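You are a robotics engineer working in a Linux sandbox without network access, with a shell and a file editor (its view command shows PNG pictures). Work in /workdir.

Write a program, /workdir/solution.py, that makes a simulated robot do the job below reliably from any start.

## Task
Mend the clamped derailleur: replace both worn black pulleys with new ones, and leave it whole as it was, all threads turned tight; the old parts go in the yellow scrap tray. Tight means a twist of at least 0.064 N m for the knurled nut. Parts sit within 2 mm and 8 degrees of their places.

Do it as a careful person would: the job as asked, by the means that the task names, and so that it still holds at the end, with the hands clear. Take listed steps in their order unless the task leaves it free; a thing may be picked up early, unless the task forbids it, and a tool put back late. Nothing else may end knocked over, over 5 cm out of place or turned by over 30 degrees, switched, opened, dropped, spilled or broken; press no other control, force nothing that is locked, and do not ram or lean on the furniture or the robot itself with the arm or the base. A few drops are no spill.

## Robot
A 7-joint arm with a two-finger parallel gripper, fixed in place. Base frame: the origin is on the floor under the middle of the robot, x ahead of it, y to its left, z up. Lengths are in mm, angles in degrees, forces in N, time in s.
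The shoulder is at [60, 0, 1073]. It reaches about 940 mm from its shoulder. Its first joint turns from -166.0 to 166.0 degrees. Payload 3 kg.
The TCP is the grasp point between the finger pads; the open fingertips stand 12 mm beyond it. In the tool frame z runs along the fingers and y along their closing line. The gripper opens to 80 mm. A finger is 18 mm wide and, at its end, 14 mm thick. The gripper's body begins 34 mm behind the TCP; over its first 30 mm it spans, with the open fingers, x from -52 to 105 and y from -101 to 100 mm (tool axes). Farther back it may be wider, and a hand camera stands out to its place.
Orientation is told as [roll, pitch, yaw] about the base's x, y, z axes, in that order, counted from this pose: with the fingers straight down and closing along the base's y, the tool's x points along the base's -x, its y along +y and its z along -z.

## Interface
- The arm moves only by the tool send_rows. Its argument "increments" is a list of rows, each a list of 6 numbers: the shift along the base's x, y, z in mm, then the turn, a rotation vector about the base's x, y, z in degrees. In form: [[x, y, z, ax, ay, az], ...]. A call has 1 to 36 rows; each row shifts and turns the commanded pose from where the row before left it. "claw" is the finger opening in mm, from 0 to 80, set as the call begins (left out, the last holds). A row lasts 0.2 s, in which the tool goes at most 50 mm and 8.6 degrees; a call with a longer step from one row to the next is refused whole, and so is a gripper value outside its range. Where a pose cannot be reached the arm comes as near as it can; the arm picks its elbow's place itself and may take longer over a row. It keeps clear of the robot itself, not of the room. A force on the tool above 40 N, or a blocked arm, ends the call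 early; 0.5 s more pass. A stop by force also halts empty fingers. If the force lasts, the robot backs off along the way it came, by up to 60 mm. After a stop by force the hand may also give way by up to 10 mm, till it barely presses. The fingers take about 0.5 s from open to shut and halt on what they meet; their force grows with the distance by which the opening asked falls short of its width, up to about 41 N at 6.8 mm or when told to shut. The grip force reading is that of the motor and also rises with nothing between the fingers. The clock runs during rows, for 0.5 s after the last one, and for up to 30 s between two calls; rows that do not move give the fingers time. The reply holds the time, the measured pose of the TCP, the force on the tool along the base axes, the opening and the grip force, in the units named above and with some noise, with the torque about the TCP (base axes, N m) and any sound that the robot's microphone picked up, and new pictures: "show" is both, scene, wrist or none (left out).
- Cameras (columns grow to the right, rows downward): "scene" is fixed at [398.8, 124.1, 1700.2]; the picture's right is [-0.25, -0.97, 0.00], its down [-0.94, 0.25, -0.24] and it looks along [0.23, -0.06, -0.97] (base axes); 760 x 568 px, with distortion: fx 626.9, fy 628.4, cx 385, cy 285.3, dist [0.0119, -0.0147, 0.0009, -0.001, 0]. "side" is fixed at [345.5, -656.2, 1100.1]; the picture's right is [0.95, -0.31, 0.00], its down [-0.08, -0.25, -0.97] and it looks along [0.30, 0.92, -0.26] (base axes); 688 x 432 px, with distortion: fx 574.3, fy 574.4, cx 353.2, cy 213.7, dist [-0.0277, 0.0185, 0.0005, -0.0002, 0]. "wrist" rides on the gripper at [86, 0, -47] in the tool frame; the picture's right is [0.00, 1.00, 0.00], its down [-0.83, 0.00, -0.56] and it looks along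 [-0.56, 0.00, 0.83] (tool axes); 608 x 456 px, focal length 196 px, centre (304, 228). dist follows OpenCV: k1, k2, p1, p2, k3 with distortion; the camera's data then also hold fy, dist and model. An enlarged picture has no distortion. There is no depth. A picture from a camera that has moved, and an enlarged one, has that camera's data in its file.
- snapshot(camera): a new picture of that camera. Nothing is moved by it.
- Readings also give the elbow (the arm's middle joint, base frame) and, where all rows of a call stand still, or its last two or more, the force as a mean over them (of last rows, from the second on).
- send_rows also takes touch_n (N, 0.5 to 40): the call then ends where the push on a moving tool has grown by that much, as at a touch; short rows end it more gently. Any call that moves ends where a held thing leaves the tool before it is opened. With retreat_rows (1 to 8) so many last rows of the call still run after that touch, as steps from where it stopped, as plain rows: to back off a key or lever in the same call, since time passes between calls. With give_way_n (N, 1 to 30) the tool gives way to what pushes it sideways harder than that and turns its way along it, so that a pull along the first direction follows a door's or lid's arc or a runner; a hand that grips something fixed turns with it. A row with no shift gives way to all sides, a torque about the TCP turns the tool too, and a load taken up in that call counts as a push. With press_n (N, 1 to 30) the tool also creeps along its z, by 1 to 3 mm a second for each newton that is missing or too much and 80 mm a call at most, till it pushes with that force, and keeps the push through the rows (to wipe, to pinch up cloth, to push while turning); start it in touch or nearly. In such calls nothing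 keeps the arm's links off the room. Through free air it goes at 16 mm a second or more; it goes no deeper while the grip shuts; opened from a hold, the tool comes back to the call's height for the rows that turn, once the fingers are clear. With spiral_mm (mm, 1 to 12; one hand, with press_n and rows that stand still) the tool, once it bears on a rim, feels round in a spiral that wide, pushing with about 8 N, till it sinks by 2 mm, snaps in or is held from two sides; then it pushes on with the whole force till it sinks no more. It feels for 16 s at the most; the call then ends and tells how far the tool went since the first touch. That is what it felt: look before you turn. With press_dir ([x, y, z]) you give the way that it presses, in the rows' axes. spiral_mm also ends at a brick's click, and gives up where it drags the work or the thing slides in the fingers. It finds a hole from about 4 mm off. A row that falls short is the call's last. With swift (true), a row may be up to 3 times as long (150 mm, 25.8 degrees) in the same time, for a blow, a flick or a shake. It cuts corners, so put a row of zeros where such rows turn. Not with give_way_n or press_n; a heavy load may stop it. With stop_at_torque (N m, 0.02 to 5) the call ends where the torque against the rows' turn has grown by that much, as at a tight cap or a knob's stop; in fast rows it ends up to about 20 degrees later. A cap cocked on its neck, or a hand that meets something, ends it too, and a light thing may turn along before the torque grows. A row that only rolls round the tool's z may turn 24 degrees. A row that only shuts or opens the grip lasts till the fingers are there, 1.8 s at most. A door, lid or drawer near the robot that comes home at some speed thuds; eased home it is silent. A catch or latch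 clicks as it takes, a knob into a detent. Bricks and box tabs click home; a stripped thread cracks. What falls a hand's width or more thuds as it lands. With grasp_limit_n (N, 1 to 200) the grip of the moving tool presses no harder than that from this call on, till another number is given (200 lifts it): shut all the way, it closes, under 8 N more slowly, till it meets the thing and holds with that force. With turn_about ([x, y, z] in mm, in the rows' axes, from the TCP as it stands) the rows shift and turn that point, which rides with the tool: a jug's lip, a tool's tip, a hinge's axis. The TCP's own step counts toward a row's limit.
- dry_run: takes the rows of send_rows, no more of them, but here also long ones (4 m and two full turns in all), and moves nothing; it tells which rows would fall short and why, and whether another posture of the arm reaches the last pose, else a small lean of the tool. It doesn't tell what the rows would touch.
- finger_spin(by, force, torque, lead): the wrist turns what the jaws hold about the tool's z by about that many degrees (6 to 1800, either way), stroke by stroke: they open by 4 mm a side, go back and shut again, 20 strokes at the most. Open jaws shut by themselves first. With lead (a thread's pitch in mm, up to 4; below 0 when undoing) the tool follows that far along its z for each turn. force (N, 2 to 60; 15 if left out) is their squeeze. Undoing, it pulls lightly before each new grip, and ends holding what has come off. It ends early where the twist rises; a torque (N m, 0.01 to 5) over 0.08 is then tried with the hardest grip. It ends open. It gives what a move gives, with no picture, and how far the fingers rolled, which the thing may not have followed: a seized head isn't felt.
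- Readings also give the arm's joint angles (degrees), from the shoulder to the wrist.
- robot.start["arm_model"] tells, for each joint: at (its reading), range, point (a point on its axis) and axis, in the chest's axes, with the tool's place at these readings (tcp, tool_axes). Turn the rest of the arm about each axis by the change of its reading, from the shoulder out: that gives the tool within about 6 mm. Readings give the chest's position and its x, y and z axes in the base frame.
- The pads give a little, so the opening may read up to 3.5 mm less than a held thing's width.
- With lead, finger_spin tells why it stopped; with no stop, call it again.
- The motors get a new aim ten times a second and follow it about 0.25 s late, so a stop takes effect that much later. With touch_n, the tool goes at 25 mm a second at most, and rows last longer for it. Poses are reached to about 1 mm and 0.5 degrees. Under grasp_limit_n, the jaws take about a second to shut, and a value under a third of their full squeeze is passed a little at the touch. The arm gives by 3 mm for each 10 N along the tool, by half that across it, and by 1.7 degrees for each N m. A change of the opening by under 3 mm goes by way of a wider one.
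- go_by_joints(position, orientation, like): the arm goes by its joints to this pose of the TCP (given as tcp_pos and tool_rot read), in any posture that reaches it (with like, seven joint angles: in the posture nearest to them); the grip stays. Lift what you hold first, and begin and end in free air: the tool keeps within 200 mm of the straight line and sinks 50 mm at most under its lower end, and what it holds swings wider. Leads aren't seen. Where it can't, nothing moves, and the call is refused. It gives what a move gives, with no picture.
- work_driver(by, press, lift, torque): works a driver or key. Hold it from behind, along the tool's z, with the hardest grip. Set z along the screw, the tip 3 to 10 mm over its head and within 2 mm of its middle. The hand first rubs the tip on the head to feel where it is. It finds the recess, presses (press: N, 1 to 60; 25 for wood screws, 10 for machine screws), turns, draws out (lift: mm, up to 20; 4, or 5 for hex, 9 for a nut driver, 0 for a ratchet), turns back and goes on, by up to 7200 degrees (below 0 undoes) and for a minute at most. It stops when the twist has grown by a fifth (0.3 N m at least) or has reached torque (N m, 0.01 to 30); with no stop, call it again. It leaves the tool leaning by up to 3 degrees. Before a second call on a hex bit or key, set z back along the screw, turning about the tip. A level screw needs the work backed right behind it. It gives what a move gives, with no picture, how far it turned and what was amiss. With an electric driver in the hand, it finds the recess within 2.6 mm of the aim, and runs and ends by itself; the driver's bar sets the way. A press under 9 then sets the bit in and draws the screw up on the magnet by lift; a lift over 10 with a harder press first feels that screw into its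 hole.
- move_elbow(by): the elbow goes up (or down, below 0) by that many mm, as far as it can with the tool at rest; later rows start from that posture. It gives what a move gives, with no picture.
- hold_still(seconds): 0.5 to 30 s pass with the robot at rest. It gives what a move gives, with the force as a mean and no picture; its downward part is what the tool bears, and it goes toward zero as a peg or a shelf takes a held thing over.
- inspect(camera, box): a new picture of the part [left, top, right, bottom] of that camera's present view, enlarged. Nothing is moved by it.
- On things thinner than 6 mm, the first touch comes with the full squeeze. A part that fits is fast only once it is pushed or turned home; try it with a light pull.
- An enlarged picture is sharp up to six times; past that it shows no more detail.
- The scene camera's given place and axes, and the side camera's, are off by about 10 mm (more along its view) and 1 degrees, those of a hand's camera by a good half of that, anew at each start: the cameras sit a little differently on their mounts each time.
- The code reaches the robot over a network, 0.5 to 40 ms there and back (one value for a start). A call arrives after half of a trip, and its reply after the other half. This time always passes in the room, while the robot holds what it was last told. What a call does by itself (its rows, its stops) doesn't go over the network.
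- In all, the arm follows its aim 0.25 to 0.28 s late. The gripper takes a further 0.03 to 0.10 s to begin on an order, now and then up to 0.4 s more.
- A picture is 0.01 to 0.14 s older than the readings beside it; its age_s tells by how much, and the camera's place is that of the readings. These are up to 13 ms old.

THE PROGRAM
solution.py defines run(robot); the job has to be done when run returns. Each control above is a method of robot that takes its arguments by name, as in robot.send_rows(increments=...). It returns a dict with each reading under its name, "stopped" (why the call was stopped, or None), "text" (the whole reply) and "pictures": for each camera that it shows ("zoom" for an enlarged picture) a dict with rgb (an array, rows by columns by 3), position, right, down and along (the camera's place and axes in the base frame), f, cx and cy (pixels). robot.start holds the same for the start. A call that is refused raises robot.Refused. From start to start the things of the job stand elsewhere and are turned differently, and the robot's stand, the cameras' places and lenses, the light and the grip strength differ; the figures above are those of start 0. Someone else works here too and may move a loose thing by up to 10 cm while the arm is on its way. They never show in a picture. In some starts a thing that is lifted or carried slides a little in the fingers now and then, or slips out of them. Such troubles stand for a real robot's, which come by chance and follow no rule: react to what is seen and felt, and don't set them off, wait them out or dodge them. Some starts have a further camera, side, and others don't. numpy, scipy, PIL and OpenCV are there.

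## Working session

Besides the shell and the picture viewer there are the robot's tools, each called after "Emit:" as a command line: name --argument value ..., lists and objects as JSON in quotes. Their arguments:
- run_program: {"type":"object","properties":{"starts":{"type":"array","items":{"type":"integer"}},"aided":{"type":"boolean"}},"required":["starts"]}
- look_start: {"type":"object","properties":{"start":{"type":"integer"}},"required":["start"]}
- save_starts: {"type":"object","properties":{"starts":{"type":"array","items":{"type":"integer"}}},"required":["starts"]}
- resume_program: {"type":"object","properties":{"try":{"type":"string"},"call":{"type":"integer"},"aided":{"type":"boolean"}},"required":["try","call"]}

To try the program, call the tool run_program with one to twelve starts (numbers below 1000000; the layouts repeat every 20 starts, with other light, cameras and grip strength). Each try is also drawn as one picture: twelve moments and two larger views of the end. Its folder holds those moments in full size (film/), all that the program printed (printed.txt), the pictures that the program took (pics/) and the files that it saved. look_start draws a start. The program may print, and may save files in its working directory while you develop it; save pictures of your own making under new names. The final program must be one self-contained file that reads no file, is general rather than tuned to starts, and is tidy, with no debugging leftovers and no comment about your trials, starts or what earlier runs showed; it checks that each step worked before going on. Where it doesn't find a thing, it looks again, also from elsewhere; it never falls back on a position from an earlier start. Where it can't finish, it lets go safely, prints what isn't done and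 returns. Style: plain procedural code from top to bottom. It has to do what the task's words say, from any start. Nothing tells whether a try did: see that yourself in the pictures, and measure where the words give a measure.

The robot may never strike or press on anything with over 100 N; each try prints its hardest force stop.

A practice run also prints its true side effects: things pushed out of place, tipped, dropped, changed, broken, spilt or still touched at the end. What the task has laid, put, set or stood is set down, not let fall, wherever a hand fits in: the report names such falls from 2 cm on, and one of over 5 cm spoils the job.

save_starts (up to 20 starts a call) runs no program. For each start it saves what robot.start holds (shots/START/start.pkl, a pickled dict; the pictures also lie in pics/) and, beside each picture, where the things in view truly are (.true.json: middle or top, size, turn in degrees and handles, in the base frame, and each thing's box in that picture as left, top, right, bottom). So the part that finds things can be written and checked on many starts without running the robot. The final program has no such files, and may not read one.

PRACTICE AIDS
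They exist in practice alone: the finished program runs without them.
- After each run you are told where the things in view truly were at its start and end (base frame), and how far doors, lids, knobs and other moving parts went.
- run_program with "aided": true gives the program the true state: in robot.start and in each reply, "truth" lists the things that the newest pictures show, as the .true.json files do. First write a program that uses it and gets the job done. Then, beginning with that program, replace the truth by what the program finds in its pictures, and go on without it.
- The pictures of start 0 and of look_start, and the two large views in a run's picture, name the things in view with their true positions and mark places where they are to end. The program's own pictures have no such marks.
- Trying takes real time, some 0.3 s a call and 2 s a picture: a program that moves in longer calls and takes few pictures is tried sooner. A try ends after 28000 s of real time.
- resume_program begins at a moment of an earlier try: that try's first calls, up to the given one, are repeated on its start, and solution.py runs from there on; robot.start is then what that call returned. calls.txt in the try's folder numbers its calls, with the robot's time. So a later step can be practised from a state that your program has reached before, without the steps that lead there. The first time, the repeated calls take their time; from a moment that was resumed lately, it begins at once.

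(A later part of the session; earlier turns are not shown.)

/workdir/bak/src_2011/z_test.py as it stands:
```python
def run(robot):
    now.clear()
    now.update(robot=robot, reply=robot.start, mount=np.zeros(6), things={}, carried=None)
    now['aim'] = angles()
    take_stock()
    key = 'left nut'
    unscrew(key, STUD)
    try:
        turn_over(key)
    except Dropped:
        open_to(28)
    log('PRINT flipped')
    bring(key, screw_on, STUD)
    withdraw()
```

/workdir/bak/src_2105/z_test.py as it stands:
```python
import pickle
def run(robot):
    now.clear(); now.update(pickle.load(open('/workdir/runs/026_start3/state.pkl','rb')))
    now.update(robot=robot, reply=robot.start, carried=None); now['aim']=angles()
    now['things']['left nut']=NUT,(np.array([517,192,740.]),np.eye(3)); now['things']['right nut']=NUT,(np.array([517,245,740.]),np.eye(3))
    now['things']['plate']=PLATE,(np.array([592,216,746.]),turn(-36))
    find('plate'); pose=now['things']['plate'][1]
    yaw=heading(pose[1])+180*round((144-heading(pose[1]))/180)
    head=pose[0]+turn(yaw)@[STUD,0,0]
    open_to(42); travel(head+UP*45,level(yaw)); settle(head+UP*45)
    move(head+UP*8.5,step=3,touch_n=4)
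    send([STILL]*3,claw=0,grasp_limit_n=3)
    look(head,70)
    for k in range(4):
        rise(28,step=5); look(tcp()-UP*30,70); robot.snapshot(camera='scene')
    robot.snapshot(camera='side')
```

```bash
cd /workdir && cat build.sh && ./build.sh final && wc -l solution.py && sed -n 1,330p solution.py
```

```text
#!/bin/bash
cd /workdir
if [ "$1" = final ]; then cat src/[a-y]_*.py > solution.py; elif [ "$1" = test ]; then cat src/[a-y]_*.py src/z_test.py harness.py > solution.py; else cat src/[a-y]_*.py harness.py > solution.py; fi
python3 -m py_compile solution.py && wc -l solution.py
1235 solution.py
1235 solution.py
"""Replace both worn pulleys of the clamped derailleur.

Lengths are in mm and angles in degrees. A pose is a pair (position, 3x3 axes) in the base frame.
The hand's own axes equal the base's while it points down with no turn. A part's origin is the
middle of the face that it rests on.
"""
import cv2
import numpy as np
from scipy.optimize import least_squares
from scipy.spatial import cKDTree
from scipy.spatial.transform import Rotation

UP = np.array([0.0, 0.0, 1.0])
STILL = [0.0] * 6

# The derailleur: half the distance between its studs, and heights over the bench.
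STUD = 36.0
SIDES = (('left', STUD), ('right', -STUD))
PULLEY_SEAT = 43.0
PLATE_SEAT = 51.0
NUT_SEAT = 53.0
STUD_TOP = 61.0
NUT_HEIGHT = 10.0
PITCH = 0.8
FIRM = 0.12             # N m: the twist asked of a nut, well over the 0.064 that counts as tight

TRAY_INSIDE = (41.0, 66.0)
TRAY_FLOOR = 4.0
TRAY_HEIGHT = 26.0

SHOULDER = np.array([60.0, 0.0, 1073.0])
FINGERTIP = 12.5        # how far the fingers reach beyond the TCP
WRIST = 207.0           # how far the wrist is behind it
PLAY = 14.0             # how much wider than a part the jaws open, where there is room
TRAVEL = 92.0           # height of the TCP over the bench on its way
USUAL_BENCH = 740.0     # a first guess of the bench's height, for aiming the cameras

now = {}                # what is known at present: the last reply, the calibration, the places of things


class Failed(Exception):
    """The job cannot go on."""


class Dropped(Exception):
    """The held part has left the fingers."""


# ---------------------------------------------------------------- shapes of the parts

def turn(yaw, pitch=0.0, roll=0.0):
    return Rotation.from_euler('xyz', [roll, pitch, yaw], degrees=True).as_matrix()


def heading(axes):
    return np.degrees(np.arctan2(axes[1, 0], axes[0, 0]))


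def slant(axes):
    return np.degrees(np.arccos(np.clip(axes[2, 2], -1, 1)))


def apart(a, b):
    return np.hypot(a[0] - b[0], a[1] - b[1])


def ring(radius, centre=0.0, corners=48):
    return centre + radius * np.exp(2j * np.pi * np.arange(corners) / corners)


def edge(corners, z, count, lower=False):
    """Rows of point, tangent and face normal along a level outline, given anticlockwise as complex numbers."""
    loop = np.append(corners, corners[0])
    run = np.append(0, np.cumsum(np.abs(np.diff(loop))))
    at = (np.arange(count) + 0.5) * run[-1] / count
    point = np.interp(at, run, loop)
    way = np.diff(loop)[np.searchsorted(run, at) - 1]
    way /= np.abs(way)
    zero = np.zeros(count)
    face = [way.imag, -way.real, zero] if lower else [zero, zero, zero + 1]
    return np.column_stack([point.real, point.imag, zero + z, way.real, way.imag, zero] + face)


def mirrored(quarter):
    half = np.append(quarter, -np.conj(quarter[::-1]))
    return np.append(half, -half)


def pulley_edges(flank):
    """flank: radius and angle of the corners of half a tooth, from its tip to the bottom of the gap."""
    half = np.array([radius * np.exp(1j * np.radians(angle)) for radius, angle in flank])
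    teeth = np.outer(ring(1, corners=11), np.append(np.conj(half[::-1]), half)).ravel()
    holes = [edge(ring(1.75, -centre), 5.5, 8) for centre in ring(14.3, corners=11)]
    return np.vstack(holes + [edge(teeth, 5.5, 176), edge(teeth, 2.5, 110, lower=True),
                              edge(ring(11.0), 8, 60), edge(ring(3.15), 8, 20)])


def plate_edges():
    end = STUD + 15 * np.exp(1j * np.radians(np.linspace(0, 124, 10)))
    outline = mirrored(np.append(end, 14 + 9j))
    return np.vstack([edge(outline, 2, 170), edge(outline, 0, 90, lower=True),
                      edge(ring(2.85, STUD), 2, 30), edge(ring(2.85, -STUD), 2, 30)])


def nut_edges():
    return np.vstack([edge(ring(7.5), NUT_HEIGHT, 70), edge(ring(2.87), NUT_HEIGHT, 50),
                      edge(ring(7.45), 0.15, 50, lower=True)])


def lying_nut_edges():
    rims = np.vstack([edge(ring(7.35), z, 60, lower=True) for z in (-5, 5)])
    ribs = [[7.4 * p.real, 7.4 * p.imag, z, 0, 0, 1, p.real, p.imag, 0]
            for p in ring(1, corners=24) for z in (-3.5, -1.2, 1.2, 3.5)]
    rows = np.vstack([rims, ribs]).reshape(-1, 3, 3) @ turn(0, 90).T
    rows[:, 0, 2] += 7.4
    return rows.reshape(-1, 9)


def tray_rim(across, along, radius):
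    return mirrored(along - radius + 1j * (across - radius) + radius * np.exp(1j * np.linspace(0, np.pi / 2, 5)))


def spots(points, z):
    return np.column_stack([np.real(points), np.imag(points), np.full(len(points), z)])


# edges: what a camera sees of the part; period: the turn after which it looks the same;
# patch and colour: points on it, and the ranges of its chroma there against that of the bench;
# size: its radius; sure: the score from which it counts as seen;
# grip: the height of the TCP over its origin; below: how far the fingers may reach past it;
# shifts: where along it the jaws may take it; widths: what they read on it, and on its ends if it is long.
NUT = dict(name='knurled nut', edges=nut_edges(), period=0, size=7.5, sure=0.36,
           patch=spots(ring(5.2, corners=12), NUT_HEIGHT), colour=((-0.2, 0.5), (0.25, 3.0)),
           grip=13.7, below=0, shifts=(0, -3, 3, -6, 6), widths=[14.0])
LYING_NUT = dict(NUT, edges=lying_nut_edges(), period=180, sure=0.29, patch=spots(ring(3.5, corners=12), 13.5),
                 widths=[14.0, NUT_HEIGHT])
PLATE = dict(name='cage plate', edges=plate_edges(), period=180, size=51, sure=0.36,
             patch=spots(np.append(ring(11, STUD, 8), ring(11, -STUD, 8)), 2), colour=((-0.3, 0.12), (-0.45, 0.1)),
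             grip=15.4, below=0, shifts=(0,), widths=[12.8, 26.6])
UPTURNED_PLATE = dict(PLATE, grip=7.5, shifts=(-STUD,), widths=[29.5])
OLD = dict(name='worn black pulley', period=360 / 11, size=24.5, sure=0.36,
           edges=pulley_edges([(24.4, 0.1), (20.6, 3.0), (18.9, 6.3), (18.2, 16.3)]),
           patch=spots(ring(17, corners=11), 5.5), colour=((-0.3, 0.3), (-0.45, 0.4)),
           grip=12.8, below=3.5, shifts=(0,), widths=[47.7])
NEW = dict(OLD, name='new red pulley', colour=((0.35, 3.0), (-0.8, 0.6)),
           edges=pulley_edges([(24.4, 2.1), (22.5, 4.8), (19.9, 8.4), (18.8, 12.0), (18.4, 16.3)]))
TRAY = dict(name='yellow scrap tray', period=180, size=80, sure=0.36,
            edges=np.vstack([edge(tray_rim(*rim), TRAY_HEIGHT, 200) for rim in ((44.2, 69.2, 7), (42.2, 67.2, 5))]),
            walls=np.vstack([edge(tray_rim(*rim), TRAY_HEIGHT, 160) for rim in ((*TRAY_INSIDE, 4), (45, 70, 7))]),
            patch=spots(tray_rim(34, 58, 12), 4), colour=((-0.2, 0.35), (0.1, 3.0)))


# ---------------------------------------------------------------- pictures

def make_view(picture, mount=np.zeros(6)):
    """A picture with its camera's pose, corrected by mount: a shift and a turn in the camera's axes."""
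    left, _, right = np.linalg.svd(np.column_stack([picture['right'], picture['down'], picture['along']]))
    axes = left @ right
    return dict(picture, raw=picture, fields={}, at=picture['position'] + axes @ mount[:3],
                axes=axes @ Rotation.from_rotvec(mount[3:6], degrees=True).as_matrix())


def project(view, points):
    seen = (np.asarray(points, float) - view['at']) @ view['axes']
    depth = np.maximum(seen[..., 2], 1e-3)
    x, y = seen[..., 0] / depth, seen[..., 1] / depth
    if view.get('dist') is not None:
        k1, k2, p1, p2, k3 = view['dist']
        r2 = np.minimum(x * x + y * y, 1.5)
        bend = 1 + k1 * r2 + k2 * r2 ** 2 + k3 * r2 ** 3
        x, y = x * bend + 2 * p1 * x * y + p2 * (r2 + 2 * x * x), y * bend + 2 * p2 * x * y + p1 * (r2 + 2 * y * y)
    return np.stack([view['cx'] + view['f'] * x - 0.5, view['cy'] + view.get('fy', view['f']) * y - 0.5], -1)


def sample(view, points):
    """The colours at a grid of points; black outside the picture."""
    pixels = np.clip(project(view, points), -1e4, 1e4).astype(np.float32)
    return cv2.remap(view['rgb'], pixels, None, cv2.INTER_LINEAR)


def level_grid(centre, cells, step):
    along = np.arange(-cells, cells + 1) * step
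    x, y = np.meshgrid(along, along)
    return np.stack([x, y, 0 * x], -1) + centre


def chroma(rgb):
    """log(red / green) and log(green / blue), which do not change with the brightness."""
    return -np.diff(np.log(rgb.astype(np.float32) + 6), axis=-1)


def edge_field(rgb, blur):
    """The direction of the edge at each pixel as a vector of twice its angle, of length near 1 where it is clear."""
    smooth = cv2.GaussianBlur(np.log(rgb.astype(np.float32) + 20), (0, 0), blur)
    dx = cv2.Sobel(smooth, cv2.CV_32F, 1, 0, scale=blur / 8)
    dy = cv2.Sobel(smooth, cv2.CV_32F, 0, 1, scale=blur / 8)
    xx, yy, xy = (dx * dx).sum(-1), (dy * dy).sum(-1), (dx * dy).sum(-1)
    strength = np.sqrt(xx + yy)
    return np.dstack([yy - xx, -2 * xy]) / (strength * (strength + 0.05) + 1e-9)[..., None]


def facing(edges, pose, view):
    """The edges of a part at this pose that face the camera."""
    eye = (view['at'] - pose[0]) @ pose[1]
    return edges[((eye - edges[:, :3]) * edges[:, 6:]).sum(1) > 0]


def has_colour(part, pose, view):
    colour = np.median(chroma(sample(view, [part['patch'] @ pose[1].T + pose[0]]))[0], 0) - now['bench colour']
    return all(low < value < high for value, (low, high) in zip(colour, part['colour']))


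def agreement(view, edges, positions, axes, blur):
    """For each of many poses, how well the picture's edges run along those of the part (1 at the best)."""
    pixels = round(max(1.0, blur * view['f'] / np.linalg.norm(positions[0] - view['at'])) * 2) / 2
    if pixels not in view['fields']:
        view['fields'][pixels] = edge_field(view['rgb'], pixels)
    axes = (view['axes'].T @ axes).astype(np.float32)
    edges = edges.astype(np.float32)
    seen = axes @ edges[:, :3].T + ((positions - view['at']) @ view['axes']).astype(np.float32)[..., None]
    way = axes @ edges[:, 3:6].T
    x, y = seen[:, 0] / seen[:, 2], seen[:, 1] / seen[:, 2]
    dx, dy = way[:, 0] - x * way[:, 2], way[:, 1] - y * way[:, 2]
    field = cv2.remap(view['fields'][pixels], np.float32(view['cx'] - 0.5 + view['f'] * x),
                      np.float32(view['cy'] - 0.5 + view['f'] * y), cv2.INTER_LINEAR)
    return ((field[..., 0] * (dx * dx - dy * dy) + field[..., 1] * 2 * dx * dy) / (dx * dx + dy * dy + 1e-9)).mean(1)


def sight_axes(view, point):
    """Axes whose z runs along the line of sight to a point."""
    ray = (point - view['at']) / np.linalg.norm(point - view['at'])
    side = np.cross(view['axes'][:, 1], ray)
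    side /= np.linalg.norm(side)
    return np.column_stack([side, np.cross(ray, side), ray])


def fit(part, views, pose, across, along, tilt, upright=False):
    """Refine a pose on the edges in the views; gives the pose and its score.

    It may be off by about so many mm across and along the first view's line of sight (with upright: the vertical),
    and by tilt degrees.
    """
    frame = np.eye(3) if upright else sight_axes(views[0], pose[0])
    spread = np.array([across, across, along, tilt, tilt, tilt]) + 1e-3
    middle = part['edges'][:, :3].mean(0)
    pivot = pose[0] + pose[1] @ middle
    edges = [facing(part['edges'], pose, view) for view in views]
    chance = np.random.default_rng(0)
    mean, cover = np.zeros(6), np.eye(6)
    for blur in np.repeat([0.8, 0.4, 0.2, 0.12], 5):
        draws = np.vstack([mean, chance.multivariate_normal(mean, cover, 300)])
        axes = Rotation.from_rotvec(draws[:, 3:] * spread[3:] @ frame.T, degrees=True).as_matrix() @ pose[1]
        positions = pivot + draws[:, :3] * spread[:3] @ frame.T - axes @ middle
        scores = np.mean([agreement(view, e, positions, axes, blur) for view, e in zip(views, edges)], 0)
        best = draws[np.argsort(0.002 * (draws ** 2).sum(1) - scores)[:30]]
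        cover = 0.25 * cover + (best - mean).T @ (best - mean) / len(best)
        mean = best.mean(0)
    return (positions[0], axes[0]), scores[0]


def scan(part, view, near, reach, yaws=None, keep=4):
    """The best places for a level part within reach of near, at near's height, as (score, pose)."""
    step = max(0.25, reach / 200, part['size'] / 70, 0.8 * np.linalg.norm(near - view['at']) / view['f'])
    if yaws is None:
        yaws = np.arange(0, part['period'] or 1, np.degrees(3 * step / part['size']))
    top = near + UP * np.median(part['edges'][:, 2])
    inner, outer = int((part['size'] + 12) / step), int(reach / step) + 1
    field = edge_field(sample(view, level_grid(top, inner + outer, step)), 1.3)
    maps = []
    for yaw in yaws:
        edges = facing(part['edges'], (near, turn(yaw)), view)
        rays = edges[:, :3] @ turn(yaw).T + near - view['at']
        flat = view['at'] + rays * (top[2] - view['at'][2]) / rays[:, 2:] - top
        way = edges[:, 3:6] @ turn(yaw).T
        way = way - rays * way[:, 2:] / rays[:, 2:]
        angle = 2 * np.arctan2(way[:, 1], way[:, 0])
        cell = np.clip(np.rint(flat / step).astype(int) + inner, 0, 2 * inner)
        stamp = np.zeros((2 * inner + 1, 2 * inner + 1, 2), np.float32)
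        np.add.at(stamp, (cell[:, 1], cell[:, 0]), np.column_stack([np.cos(angle), np.sin(angle)]) / len(edges))
        maps.append(cv2.matchTemplate(field, stamp, cv2.TM_CCORR))
    score, which = np.max(maps, 0), np.argmax(maps, 0)
    places = level_grid(near, outer, step)
    found = []
    for _ in range(keep):
        cell = np.unravel_index(np.argmax(score), score.shape)
        found.append((score[cell], (places[cell], turn(yaws[which[cell]]))))
        score[np.linalg.norm(places - places[cell], axis=-1) < 0.4 * part['size']] = -1
    return found


def spot_cage(view, near, reach):
    """The derailleur by its colours: two brass spots on a grey plate, over a blue base, with nothing red around.

    Gives the point midway between the nuts' tops and the heading in which the base extends, or None.
    """
    tops, ground = (level_grid(near - UP * drop, int(reach / 2), 2.0) for drop in (0, NUT_SEAT))
    seen = sample(view, tops).any(-1) & sample(view, ground).any(-1)
    if not seen.any():
        return None
    usual = np.median(chroma(sample(view, ground))[seen], 0)
    high, low = ((chroma(sample(view, grid)) - usual) * seen[..., None] for grid in (tops, ground))
    brass = cv2.GaussianBlur(high[..., 1], (0, 0), 2) - cv2.GaussianBlur(high[..., 1], (0, 0), 5)
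    peaks = (brass == cv2.dilate(brass, np.ones((9, 9)))) & (brass > 0.05)
    places, strengths = tops[peaks], np.minimum(brass[peaks], 0.12)
    blue, red = ground[low.sum(-1) < -0.3], tops[high[..., 0] > 0.5]
    misfit = np.abs(np.linalg.norm(places[:, None] - places, axis=-1) - 2 * STUD) / 12
    best, found = 0.02, None
    for i, j in zip(*np.nonzero(misfit < 1)):
        middle, left = (places[i] + places[j]) / 2, places[i] - places[j]
        axes = turn(np.degrees(np.arctan2(-left[0], left[1])))
        base = (np.abs((blue - middle) @ axes - [35, 0, 0]) < 60).all(1).sum() / 60 ** 2
        teeth = (np.abs((red - middle) @ axes) < [25, 55, 1]).all(1).sum() / (25 * 55)
        plate = sample(view, [middle + np.outer(np.linspace(-0.28, 0.28, 9), left)])
        grey = np.mean(np.abs(chroma(plate) - usual + 0.09).max(-1) < 0.13)
        score = min(strengths[i], strengths[j]) * (base - 10 * teeth) * grey * (1 - misfit[i, j] ** 2)
        if score > best:
            best, found = score, (middle, heading(axes))
    return found


# ---------------------------------------------------------------- the arm

def tcp():
    return np.array(now['reply']['tcp_pos'], float)


def azimuth(point):
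    return np.degrees(np.arctan2(point[1], point[0]))
```

```bash
cd /workdir && sed -n 330,790p solution.py
```

```text
def angles():
    """The hand's yaw, pitch and roll; the last joint tells which full turn the yaw is in."""
    roll, pitch, yaw = now['reply']['tool_rot']
    rough = azimuth(tcp()) - now['reply']['joint angles'][6]
    return np.array([yaw + 360 * round((rough - yaw) / 360), pitch, roll])


def hand():
    return tcp(), turn(*angles())


def level(yaw):
    return np.array([yaw, 0.0, 0.0])


def can_turn_to(yaw, point):
    return -112 < yaw - azimuth(point) < 190


def elbow_side():
    """How far the elbow stands to the left of the upright plane through the shoulder and the hand."""
    return ((now['reply']['elbow'] - SHOULDER) @ turn(azimuth(tcp() - SHOULDER)))[1]


def swing_elbow(way):
    """Move the elbow a step to the left (way 1) or to the right (way -1); the hand stays."""
    reply = now['reply']
    like = reply['joint angles'] + way * np.array([12.0, 0, -20, 0, 10, 0, -6])
    now['reply'] = now['robot'].go_by_joints(position=reply['tcp_pos'], orientation=reply['tool_rot'],
                                             like=like.tolist())


def send(rows, **options):
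    now['reply'] = reply = now['robot'].send_rows(increments=np.asarray(rows, float).tolist(), **options)
    if now['carried'] and reply['grip_width'] < 4:
        now['carried'] = None
        raise Dropped
    return reply


def move(point, aim=None, step=35, **options):
    """A straight move of the TCP, the hand turning to the angles aim. False if a touch ended it."""
    if aim is not None:
        now['aim'] = np.asarray(aim, float)
    start, shift = angles(), point - tcp()
    count = int(max(np.linalg.norm(shift) / step, np.abs(now['aim'] - start).sum() / 8.4)) + 1
    axes = Rotation.from_matrix([turn(*between) for between in np.linspace(start, now['aim'], count + 1)])
    rows = np.column_stack([np.tile(shift / count, (count, 1)), (axes[1:] * axes[:-1].inv()).as_rotvec(degrees=True)])
    return not any(send(rows[first:first + 36], **options)['stopped'] for first in range(0, count, 36))


def rise(by, **options):
    return move(tcp() + UP * by, **options)


def settle(point, within=0.35):
    """Work off what a move has left over, unless the hand meets something."""
    for _ in range(4):
        rest = point - tcp()
        if np.linalg.norm(rest * [1, 1, 0.7]) <= within or not move(tcp() + 0.8 * rest, touch_n=5):
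            return


def open_to(width):
    now['carried'] = None
    send([STILL], claw=min(80.0, float(width)))


def rolls(by, lift=0.0):
    count = int(abs(by) / 23.5) + 1
    return [[0, 0, lift / count, 0, 0, by / count]] * count


def look(point, half):
    """A picture of the hand's camera, at rest, enlarged to half mm on each side of point."""
    send([STILL])
    position, axes = hand()
    camera = dict(now['camera'], position=position + axes @ now['camera']['position'],
                  **{name: axes @ now['camera'][name] for name in ('right', 'down', 'along')})
    view = make_view(camera, now['mount'])
    size = np.array(camera['rgb'].shape[1::-1])
    span = np.minimum(size / 2, half * view['f'] / np.linalg.norm(point - view['at']) * size / size[1])
    middle = np.clip(project(view, point), span, size - span)
    reply = now['robot'].inspect(camera='wrist', box=[int(v) for v in np.append(middle - span, middle + span)])
    zoom = reply['pictures']['zoom']
    return make_view(dict(camera, **{name: zoom[name] for name in ('rgb', 'f', 'cx', 'cy')}), now['mount'])


# ---------------------------------------------------------------- finding the derailleur

def on_cage(ahead, left, height):
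    """A point in the derailleur's own axes: from the middle of its cage, and over the bench."""
    return now['cage'] + turn(now['heading']) @ [ahead, left, height]


def set_cage(nut_tops, yaw):
    now['cage'], now['heading'] = nut_tops - UP * (NUT_SEAT + NUT_HEIGHT), yaw


def over_bench(point, height):
    return np.array([point[0], point[1], now['cage'][2] + height])


def find_derailleur():
    """Spot it with the fixed camera, then confirm it from above with the hand's camera."""
    home = tcp()
    guess = np.array([400, 0, USUAL_BENCH + NUT_SEAT + NUT_HEIGHT])
    for swing in (None, -35, -70, 20):
        if swing is not None:
            move(np.append(tcp()[:2], home[2]))
            aside = turn(azimuth(home) + swing) @ [380, 0, home[2]]
            move(aside, level(np.clip(0, azimuth(aside) - 90, azimuth(aside) + 90)), touch_n=10)
            send([STILL])
        found = None
        for camera in ('scene', 'wrist'):
            found = found or spot_cage(make_view(now['robot'].snapshot(camera=camera)['pictures'][camera]), guess, 900)
        if found and np.hypot(*found[0][:2]) < 900:
            set_cage(*found)
            middle = azimuth(found[0])
            move(on_cage(0, 0, 210), level(np.clip(now['heading'], middle - 60, middle + 60)), claw=30)
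            found = spot_cage(look(found[0], 150), found[0], 120)
            if found:
                return set_cage(*found)
    raise Failed('the derailleur was not found')


def nut_pixels(view, reach):
    """Where the tops of the nuts show in the picture, by side."""
    top = dict(NUT, edges=NUT['edges'][NUT['edges'][:, 2] > 0])
    seen = []
    for side in (STUD, -STUD):
        rough = scan(top, view, on_cage(0, side, NUT_SEAT), reach)[0][1]
        pose, score = fit(top, [view], rough, 0.5, 1, 0)
        if score > 0.3:
            seen.append((view['raw'], side, project(view, pose[0] + UP * NUT_HEIGHT)))
    return seen


def adjust(sightings, height, doubt):
    """Solve for the camera's mount and the cage's place that explain the sightings; gives their misses in mm."""
    def misses(x):
        rows = []
        for picture, side, pixel in sightings:
            view, top = make_view(picture, x[:6]), x[6:9] + turn(x[9]) @ [0, side, 0]
            rows.append((project(view, top) - pixel) * np.linalg.norm(top - view['at']) / view['f'])
        return np.concatenate(rows + [x[:3] * 0.02, x[3:6] * 0.15, [(x[8] - height) * 0.15 / doubt]])

    start = np.concatenate([now['mount'], on_cage(0, 0, NUT_SEAT + NUT_HEIGHT), [now['heading']]])
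    result = least_squares(misses, start, loss='soft_l1', f_scale=0.15)
    now['mount'] = result.x[:6]
    set_cage(result.x[6:9], result.x[9])
    return np.linalg.norm(result.fun[:-7].reshape(-1, 2), axis=1)


def feel_nut_top():
    """The height of the nuts' tops, by a light touch with the shut fingers."""
    above = on_cage(0, -STUD, NUT_SEAT + NUT_HEIGHT + FINGERTIP + 8)
    move(above + UP * 20, level(now['heading'] + 90), claw=0)
    move(above, step=10, touch_n=4)
    if move(above - UP * 16, step=2, touch_n=3):
        raise Failed('the nut was not felt where it was seen')
    send([STILL] * 3, press_n=4)
    height = tcp()[2] - FINGERTIP
    rise(30)
    return height


def calibrate():
    """Look at the nuts from all round, to learn both where the cage is and how the camera sits on the hand."""
    for _ in range(2):
        views, sightings = [], []
        height = on_cage(0, 0, NUT_SEAT + NUT_HEIGHT)[2]
        for ahead, left, up, yaw, pitch in ((30, 0, 170, 0, 0), (0, 0, 110, 0, 0), (0, 20, 130, -70, 0),
                                            (0, 0, 100, -80, 0), (0, 0, 120, 30, -15), (0, 0, 110, 45, 22),
                                            (0, 0, 100, 170, 0), (0, -30, 130, 130, 0), (0, 0, 100, 90, 0)):
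            move(on_cage(ahead, left, up), [now['heading'] + yaw, pitch, 0], claw=50)
            views.append(look(on_cage(0, 0, NUT_SEAT + NUT_HEIGHT), 55))
            sightings += nut_pixels(views[-1], 16)
            if sightings:
                adjust(sightings, height, 20)
        sightings = [seen for view in views for seen in nut_pixels(make_view(view['raw'], now['mount']), 2)]
        if len(sightings) >= 12 and np.median(adjust(sightings, height, 20)) < 0.4:
            adjust(sightings, feel_nut_top(), 0.1)
            return
        now['mount'] = np.zeros(6)
        find_derailleur()
    raise Failed('the nuts of the derailleur could not be measured')


# ---------------------------------------------------------------- room for the hand

def tidy(mask, operation, cells):
    return cv2.morphologyEx(mask.astype(np.uint8), operation, np.ones((cells, cells))) > 0


def blobs(mask, least):
    """The connected parts of a mask with at least so many cells, the largest first."""
    count, labels = cv2.connectedComponents(mask.astype(np.uint8), connectivity=4)
    parts = sorted((labels == label for label in range(1, count)), key=np.count_nonzero, reverse=True)
    return [part for part in parts if part.sum() >= least]


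def survey():
    """Map the free bench and what stands on and around it; note roughly where the tray and the new pulleys are."""
    move(on_cage(-110, 0, 280), level(now['heading']), claw=0)
    view = look(on_cage(0, 0, 0), 1000)
    grid = level_grid(on_cage(-40, 0, 0), 130, 3.0)
    ahead, left, _ = np.moveaxis((grid - now['cage']) @ turn(now['heading']), -1, 0)
    rgb = sample(view, grid)
    seen = tidy(rgb.any(-1), cv2.MORPH_ERODE, 5)
    front = seen & (np.abs(ahead + 150) < 100) & (np.abs(left) < 180)
    colour = chroma(cv2.GaussianBlur(rgb, (0, 0), 1))
    usual = now['bench colour'] = np.median(colour[front], 0)
    terms = np.dstack([seen, ahead, left, ahead * left])
    for _ in range(3):
        off = colour - usual
        plain = tidy(seen & (np.abs(off).max(-1) < 0.05) & (np.abs(off.sum(-1)) < 0.055), cv2.MORPH_OPEN, 5)
        bench = max(blobs(plain, 1), key=lambda part: (part & front).sum(), default=None)
        if bench is None:
            raise Failed('no free bench was seen')
        usual = terms @ np.linalg.lstsq(terms[bench], colour[bench], rcond=None)[0]
    colour = off

    cage = (np.abs(ahead - 35) < 85) & (np.abs(left) < 85)
    yellow = blobs(tidy(colour[..., 1] > 0.3, cv2.MORPH_CLOSE, 5) & seen, 500)[:1]
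    red = blobs(tidy(colour[..., 0] > 0.5, cv2.MORPH_CLOSE, 9) & seen, 110)[:2]
    board = np.zeros_like(bench)
    if red:
        ends = [grid[part].mean(0) for part in red]
        line = np.abs((grid - np.mean(ends, 0)) @ turn(azimuth(ends[-1] - ends[0])))
        board = (line[..., 0] < 68) & (line[..., 1] < 150) & seen & ~bench
    tray = tidy(yellow[0], cv2.MORPH_DILATE, 9) if yellow else np.zeros_like(bench)
    other = tidy(seen & ~(bench | cage | board | tray), cv2.MORPH_OPEN, 7)
    walls = tidy(other & (colour.sum(-1) < 0.06), cv2.MORPH_OPEN, 7)
    base = (np.abs(ahead - 35) < 60) & (np.abs(left) < 60)
    heights = np.select([walls, other, base, board & ~tray], [1000, 120, 7, 12], 0)
    heights[1::2], heights[:, 1::2] = 0, 0
    links = [(0, side * STUD, STUD_TOP) for side in (1, -1)]
    links += [(p.real, p.imag, PULLEY_SEAT) for side in (-1, 0, 1) for p in ring(15, side * STUD * 1j, 10)]
    links += [(p.real, p.imag, 55) for middle in np.linspace(24 + 22j, 60 - 28j, 5) for p in ring(11, middle, 8)]
    now['fixed'] = np.vstack([(grid + heights[..., None] * UP)[heights > 0], [on_cage(*link) for link in links]])
    now['walls'] = cKDTree(grid[walls][:, :2])
    now['taken'] = grid[tidy(bench, cv2.MORPH_DILATE, 3) & ~bench]
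    now['free'] = grid[::3, ::3][bench[::3, ::3]]

    for keys, part, masks, height in ((['tray'], TRAY, yellow, 0), (['left new', 'right new'], NEW, red, 18)):
        places = [grid[mask].mean(0) for mask in masks] + [on_cage(-60, 0, 0)] * 2
        for key, place in zip(keys, places):
            towards = (view['at'] - place) * (height + 12) / (view['at'] - place)[2]
            now['things'][key] = part, (over_bench(place + towards, height), np.eye(3))


def obstacles(but=None):
    """The tops of all that the hand must keep clear of."""
    tops = [part.get('walls', part['edges'])[::2, :3] @ pose[1].T + pose[0]
            for key, (part, pose) in now['things'].items() if key not in (but, now['carried'])]
    return np.vstack(tops + [now['fixed']])


def arm_gap(point, aim, side):
    """The gap between the walls and the wrist or the forearm, which bulges to the left; side is the elbow's."""
    wrist = point + turn(*aim)[:, 2] * (WRIST + 45)
    bulge = wrist + turn(azimuth(point - SHOULDER) - side / 7.3) @ [-88, 80, 0]
    return (now['walls'].query([wrist[:2], bulge[:2]])[0] - [55, 50]).min()


def cramp(point, aim):
    """How much too near the shoulder the wrist comes; a hand that leans out from there runs a joint to its end."""
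    return max(0.0, 340 - apart(point + turn(*aim)[:, 2] * WRIST, SHOULDER))


def clearance(tops, point, aim, opening):
    """The least gap between the hand and these tops, or the arm and a wall; a gap at the fingers counts fourfold."""
    tops = tops[(np.abs(tops[:, :2] - point[:2]).max(1) < 170) & (tops[:, 2] > point[2] - FINGERTIP + 1.5)] - point
    tops[:, 2] = np.minimum(tops[:, 2], 150)
    x, y, z = (tops @ turn(*aim)).T
    least = min(50.0, arm_gap(point, aim, -100))
    for back, front, right, left, bottom, weight in (
            (9, 9, opening / 2 + 15, opening / 2 + 15, -50, 4),     # fingertips
            (11, 11, opening / 2 + 26, opening / 2 + 26, 19, 4),    # knuckles
            (32, 32, 101, 101, 34, 1),                              # body
            (105, 52, 18, 18, 34, 1),                               # camera
            (45, 80, 80, 45, 95, 1)):                               # wrist
        gaps = np.max([-back - x, x - front, -right - y, y - left, bottom - z], 0)
        least = min(least, weight * gaps.min(initial=50))
    return least


def mind_elbow(point, aim):
    """Set the elbow for a move to point: turning the hand makes it wander, the other way round."""
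    by = aim[0] - now['aim'][0]
    for _ in range(4):
        side = elbow_side() - min(0.4 * by, 0.7 * by)
        if (side > 130 or arm_gap(point, aim, side) < 8) and elbow_side() > -140:
            swing_elbow(-1)
        elif max(side, elbow_side()) < -100 and min(arm_gap(at, aim, -30) for at in (point, tcp())) > 20:
            swing_elbow(1)
        else:
            return


def travel(point, aim):
    """Go up, across and down to a point, turning the hand where there is room for that."""
    height = max(point[2], now['cage'][2] + TRAVEL)
    if tcp()[2] < height - 3:
        rise(height - tcp()[2], step=15)
    old, aim, tops = now['aim'], np.asarray(aim, float), obstacles()
    here, there, middle = tcp(), np.append(point[:2], height), np.append(on_cage(-60, 0, 0)[:2], height)

    def merit(legs):
        poses = np.array([np.append(here, old)] + [np.append(*leg) for leg in legs])
        gap = min(clearance(tops, pose[:3], pose[3:], now['reply']['grip_width'])
                  for a, b in zip(poses, poses[1:]) for pose in np.linspace(a, b, 12))
        return min(gap, 15) - len(legs)

    legs = max([[(there, aim)], [(here, aim), (there, aim)], [(there, old), (there, aim)],
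                [(middle, old), (middle, aim), (there, aim)]], key=merit)
    for leg in legs + [(point, aim)] * bool(point[2] < height - 1):
        if leg[0][2] >= height:
            mind_elbow(*leg)
        if not move(*leg, step=25 if now['carried'] else 35):
            raise Failed('the way of the hand was blocked')


def hover(point, height, yaw):
    """Bring the camera over a point, as near as the hand has room."""
    tops = obstacles()
    for share in np.linspace(0, 1, 9):
        spot = over_bench(point + (on_cage(-60, 0, 0) - point) * share, height)
        aim = level(np.clip(yaw, azimuth(spot) - 110, azimuth(spot) + 185))
        if np.hypot(*spot[:2]) < 840 and clearance(tops, spot, aim, 60) > 12:
            break
    travel(spot, aim)


def free_spot(part, aims):
    """A place on the bare bench, and one of these aims, with room to set the part down and to take it up again."""
    tops, places, choices = obstacles(), now['free'], []
    nearest = cKDTree(np.vstack([tops, now['taken']])[:, :2])
    for aim in aims:
        outline = part['edges'][::15, :3] @ turn(aim[0] + heading(now['grip'][1])).T
        room = nearest.query((places[:, None] + outline)[..., :2])[0].min(1)
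        merits = np.minimum(room, 35) - 0.08 * apart(places.T, on_cage(-130, 0, 0))
        for i in np.argsort(-merits)[:400]:
            if room[i] > 8 and can_turn_to(aim[0], places[i]):
                gap = min(clearance(tops, places[i] + UP * part['grip'], way, part['widths'][0] + PLAY)
                          for way in (aim, level(now['heading'] + 90)))
                choices.append((merits[i] + min(gap, 20) - 0.3 * cramp(places[i], aim), places[i], aim))
    if not choices:
        raise Failed('there is no room on the bench for the ' + part['name'])
    return max(choices, key=lambda choice: choice[0])[1:]


# ---------------------------------------------------------------- finding loose parts

def could_be(key, shape, pose, view):
    """Whether what shows at this pose has the part's colour, and is not the other part of the same kind."""
    ray = sight_axes(view, pose[0] + UP * 5)[:, 2]
    twins = [place for name, (other, place) in now['things'].items() if name != key and other['name'] == shape['name']]
    return has_colour(shape, pose, view) and all(
        np.linalg.norm(np.cross(twin[0] - pose[0], ray)) > 0.3 * shape['size'] + 4 for twin in twins)


def candidates(key, view, near, reach, heights):
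    """What could be this part in the picture, the likeliest first, as (shape, pose)."""
    part = now['things'][key][0]
    shapes = (NUT, LYING_NUT) if part['name'] == NUT['name'] else (part,)
    found = [(score, shape, pose) for shape in shapes for height in heights
             for score, pose in scan(shape, view, over_bench(near, height), reach)
             if score > 0.17 and could_be(key, shape, pose, view)]
    return [entry[1:] for entry in sorted(found, key=lambda entry: -entry[0])]


def look_closely(key, part, guess, reach):
    """Note the part's pose if it is within reach of the pose guess; gives the picture that shows it."""
    near, height = guess[0], guess[0][2] - now['cage'][2]
    hover(near, max(TRAVEL, height + 2 * part['size']), now['aim'][0])
    view = look(near + UP * 5, part['size'] + reach + 8)
    fits = [(shape, *fit(shape, [view], pose, 1, 4, 4))
            for shape, pose in candidates(key, view, near, reach, [height])[:2]]
    shape, pose, score = max(fits, key=lambda entry: entry[2], default=(part, guess, 0))
    if score < shape['sure']:
        shape, (pose, score) = part, fit(part, [view], guess, 2, 5, 4)
        if score < 0.42 or not could_be(key, shape, pose, view):
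            return None
    now['things'][key] = shape, pose
    return view


def find(key):
    """Look for a part where it was last, then from higher up around there, then all over the bench from three sides."""
    part, last = now['things'][key]
    view = look_closely(key, part, last, 25 if part is TRAY else 14)
    if view:
        return view
    around = [on_cage(ahead, left, 0) for ahead in (-230, -70, 90) for left in (-170, 0, 150)]
    for yaw in (now['aim'][0], now['heading'] - 30, now['heading'] + 150):
        for middle in [last[0]] + sorted(around, key=lambda point: apart(point, last[0])):
            hover(middle, 190, yaw)
            wide = look(over_bench(middle, 10), 125 + part['size'])
            tried = []
            for shape, pose in candidates(key, wide, middle, 120, [0] if part is TRAY else [2, 16, 50]):
                if len(tried) < 3 and all(apart(pose[0], other) > 15 for other in tried):
                    tried.append(pose[0])
                    pose, score = fit(shape, [wide], pose, 1, 12, 6)
                    view = score > 0.25 and look_closely(key, shape, pose, 20)
                    if view:
                        return view
    raise Failed('the ' + part['name'] + ' was not found')


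# ---------------------------------------------------------------- picking and placing

def leaning(normal, yaw):
    """The angles of a hand with this yaw whose z runs along normal."""
    x, y, z = normal @ turn(yaw)
    return np.array([yaw, np.degrees(np.arctan2(x, z)), -np.degrees(np.arcsin(y))])


def grip_yaws(key):
    """The yaws at which the jaws meet the part well; on the derailleur they close across the cage."""
    part, pose = now['things'][key]
    if part['period'] == 180:
        return heading(pose[1]) + np.arange(-540, 540, 180 / len(part['widths']))
    if min(apart(pose[0], on_cage(0, side, 0)) for side in (STUD, -STUD)) < 3:
        return now['heading'] + np.array([-90, 90])
    return heading(pose[1]) + 90 + np.arange(-540, 540, part['period'] / 2 or 10)


def skew(a, b, period=180):
    return (a - b + period / 2) % period - period / 2


def by_ends(part, yaw):
    """Whether jaws that are turned by yaw against a long part meet its ends."""
    return bool(part['period'] == 180 and abs(skew(yaw, 0)) > 45)


def jaws_fit(part, within):
    return any(abs(now['reply']['grip_width'] - width) < within for width in part['widths'])


def choose_grip(key, normal, tried, pitch, wish):
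    """The hand's angles, the way from the part to the TCP and the opening: with room around, and not like those tried.

    The hand leans back by pitch, and keeps to the yaw wish if that is given.
    """
    part, pose = now['things'][key]
    tops, choices = obstacles(but=key), []
    tops = tops[np.abs(tops[:, :2] - pose[0][:2]).max(1) < 170]
    for yaw in [yaw for yaw in grip_yaws(key) if can_turn_to(yaw, pose[0])]:
        aim = leaning(normal, yaw) - [0, pitch, 0]
        ends = by_ends(part, yaw - heading(pose[1]))
        cost = 0.03 * abs(yaw - now['aim'][0]) + 0.3 * cramp(pose[0], aim) + 18 * ends
        if wish is not None:
            cost += abs(skew(yaw, wish, 360))
        alike = [grip[1:] for grip in tried if abs(skew(yaw, grip[0])) < 20]
        for shift in part['shifts']:
            offset = normal * (part['grip'] + 0.12 * pitch) + turn(*aim)[:, 0] * shift
            for play in (PLAY, 6):
```

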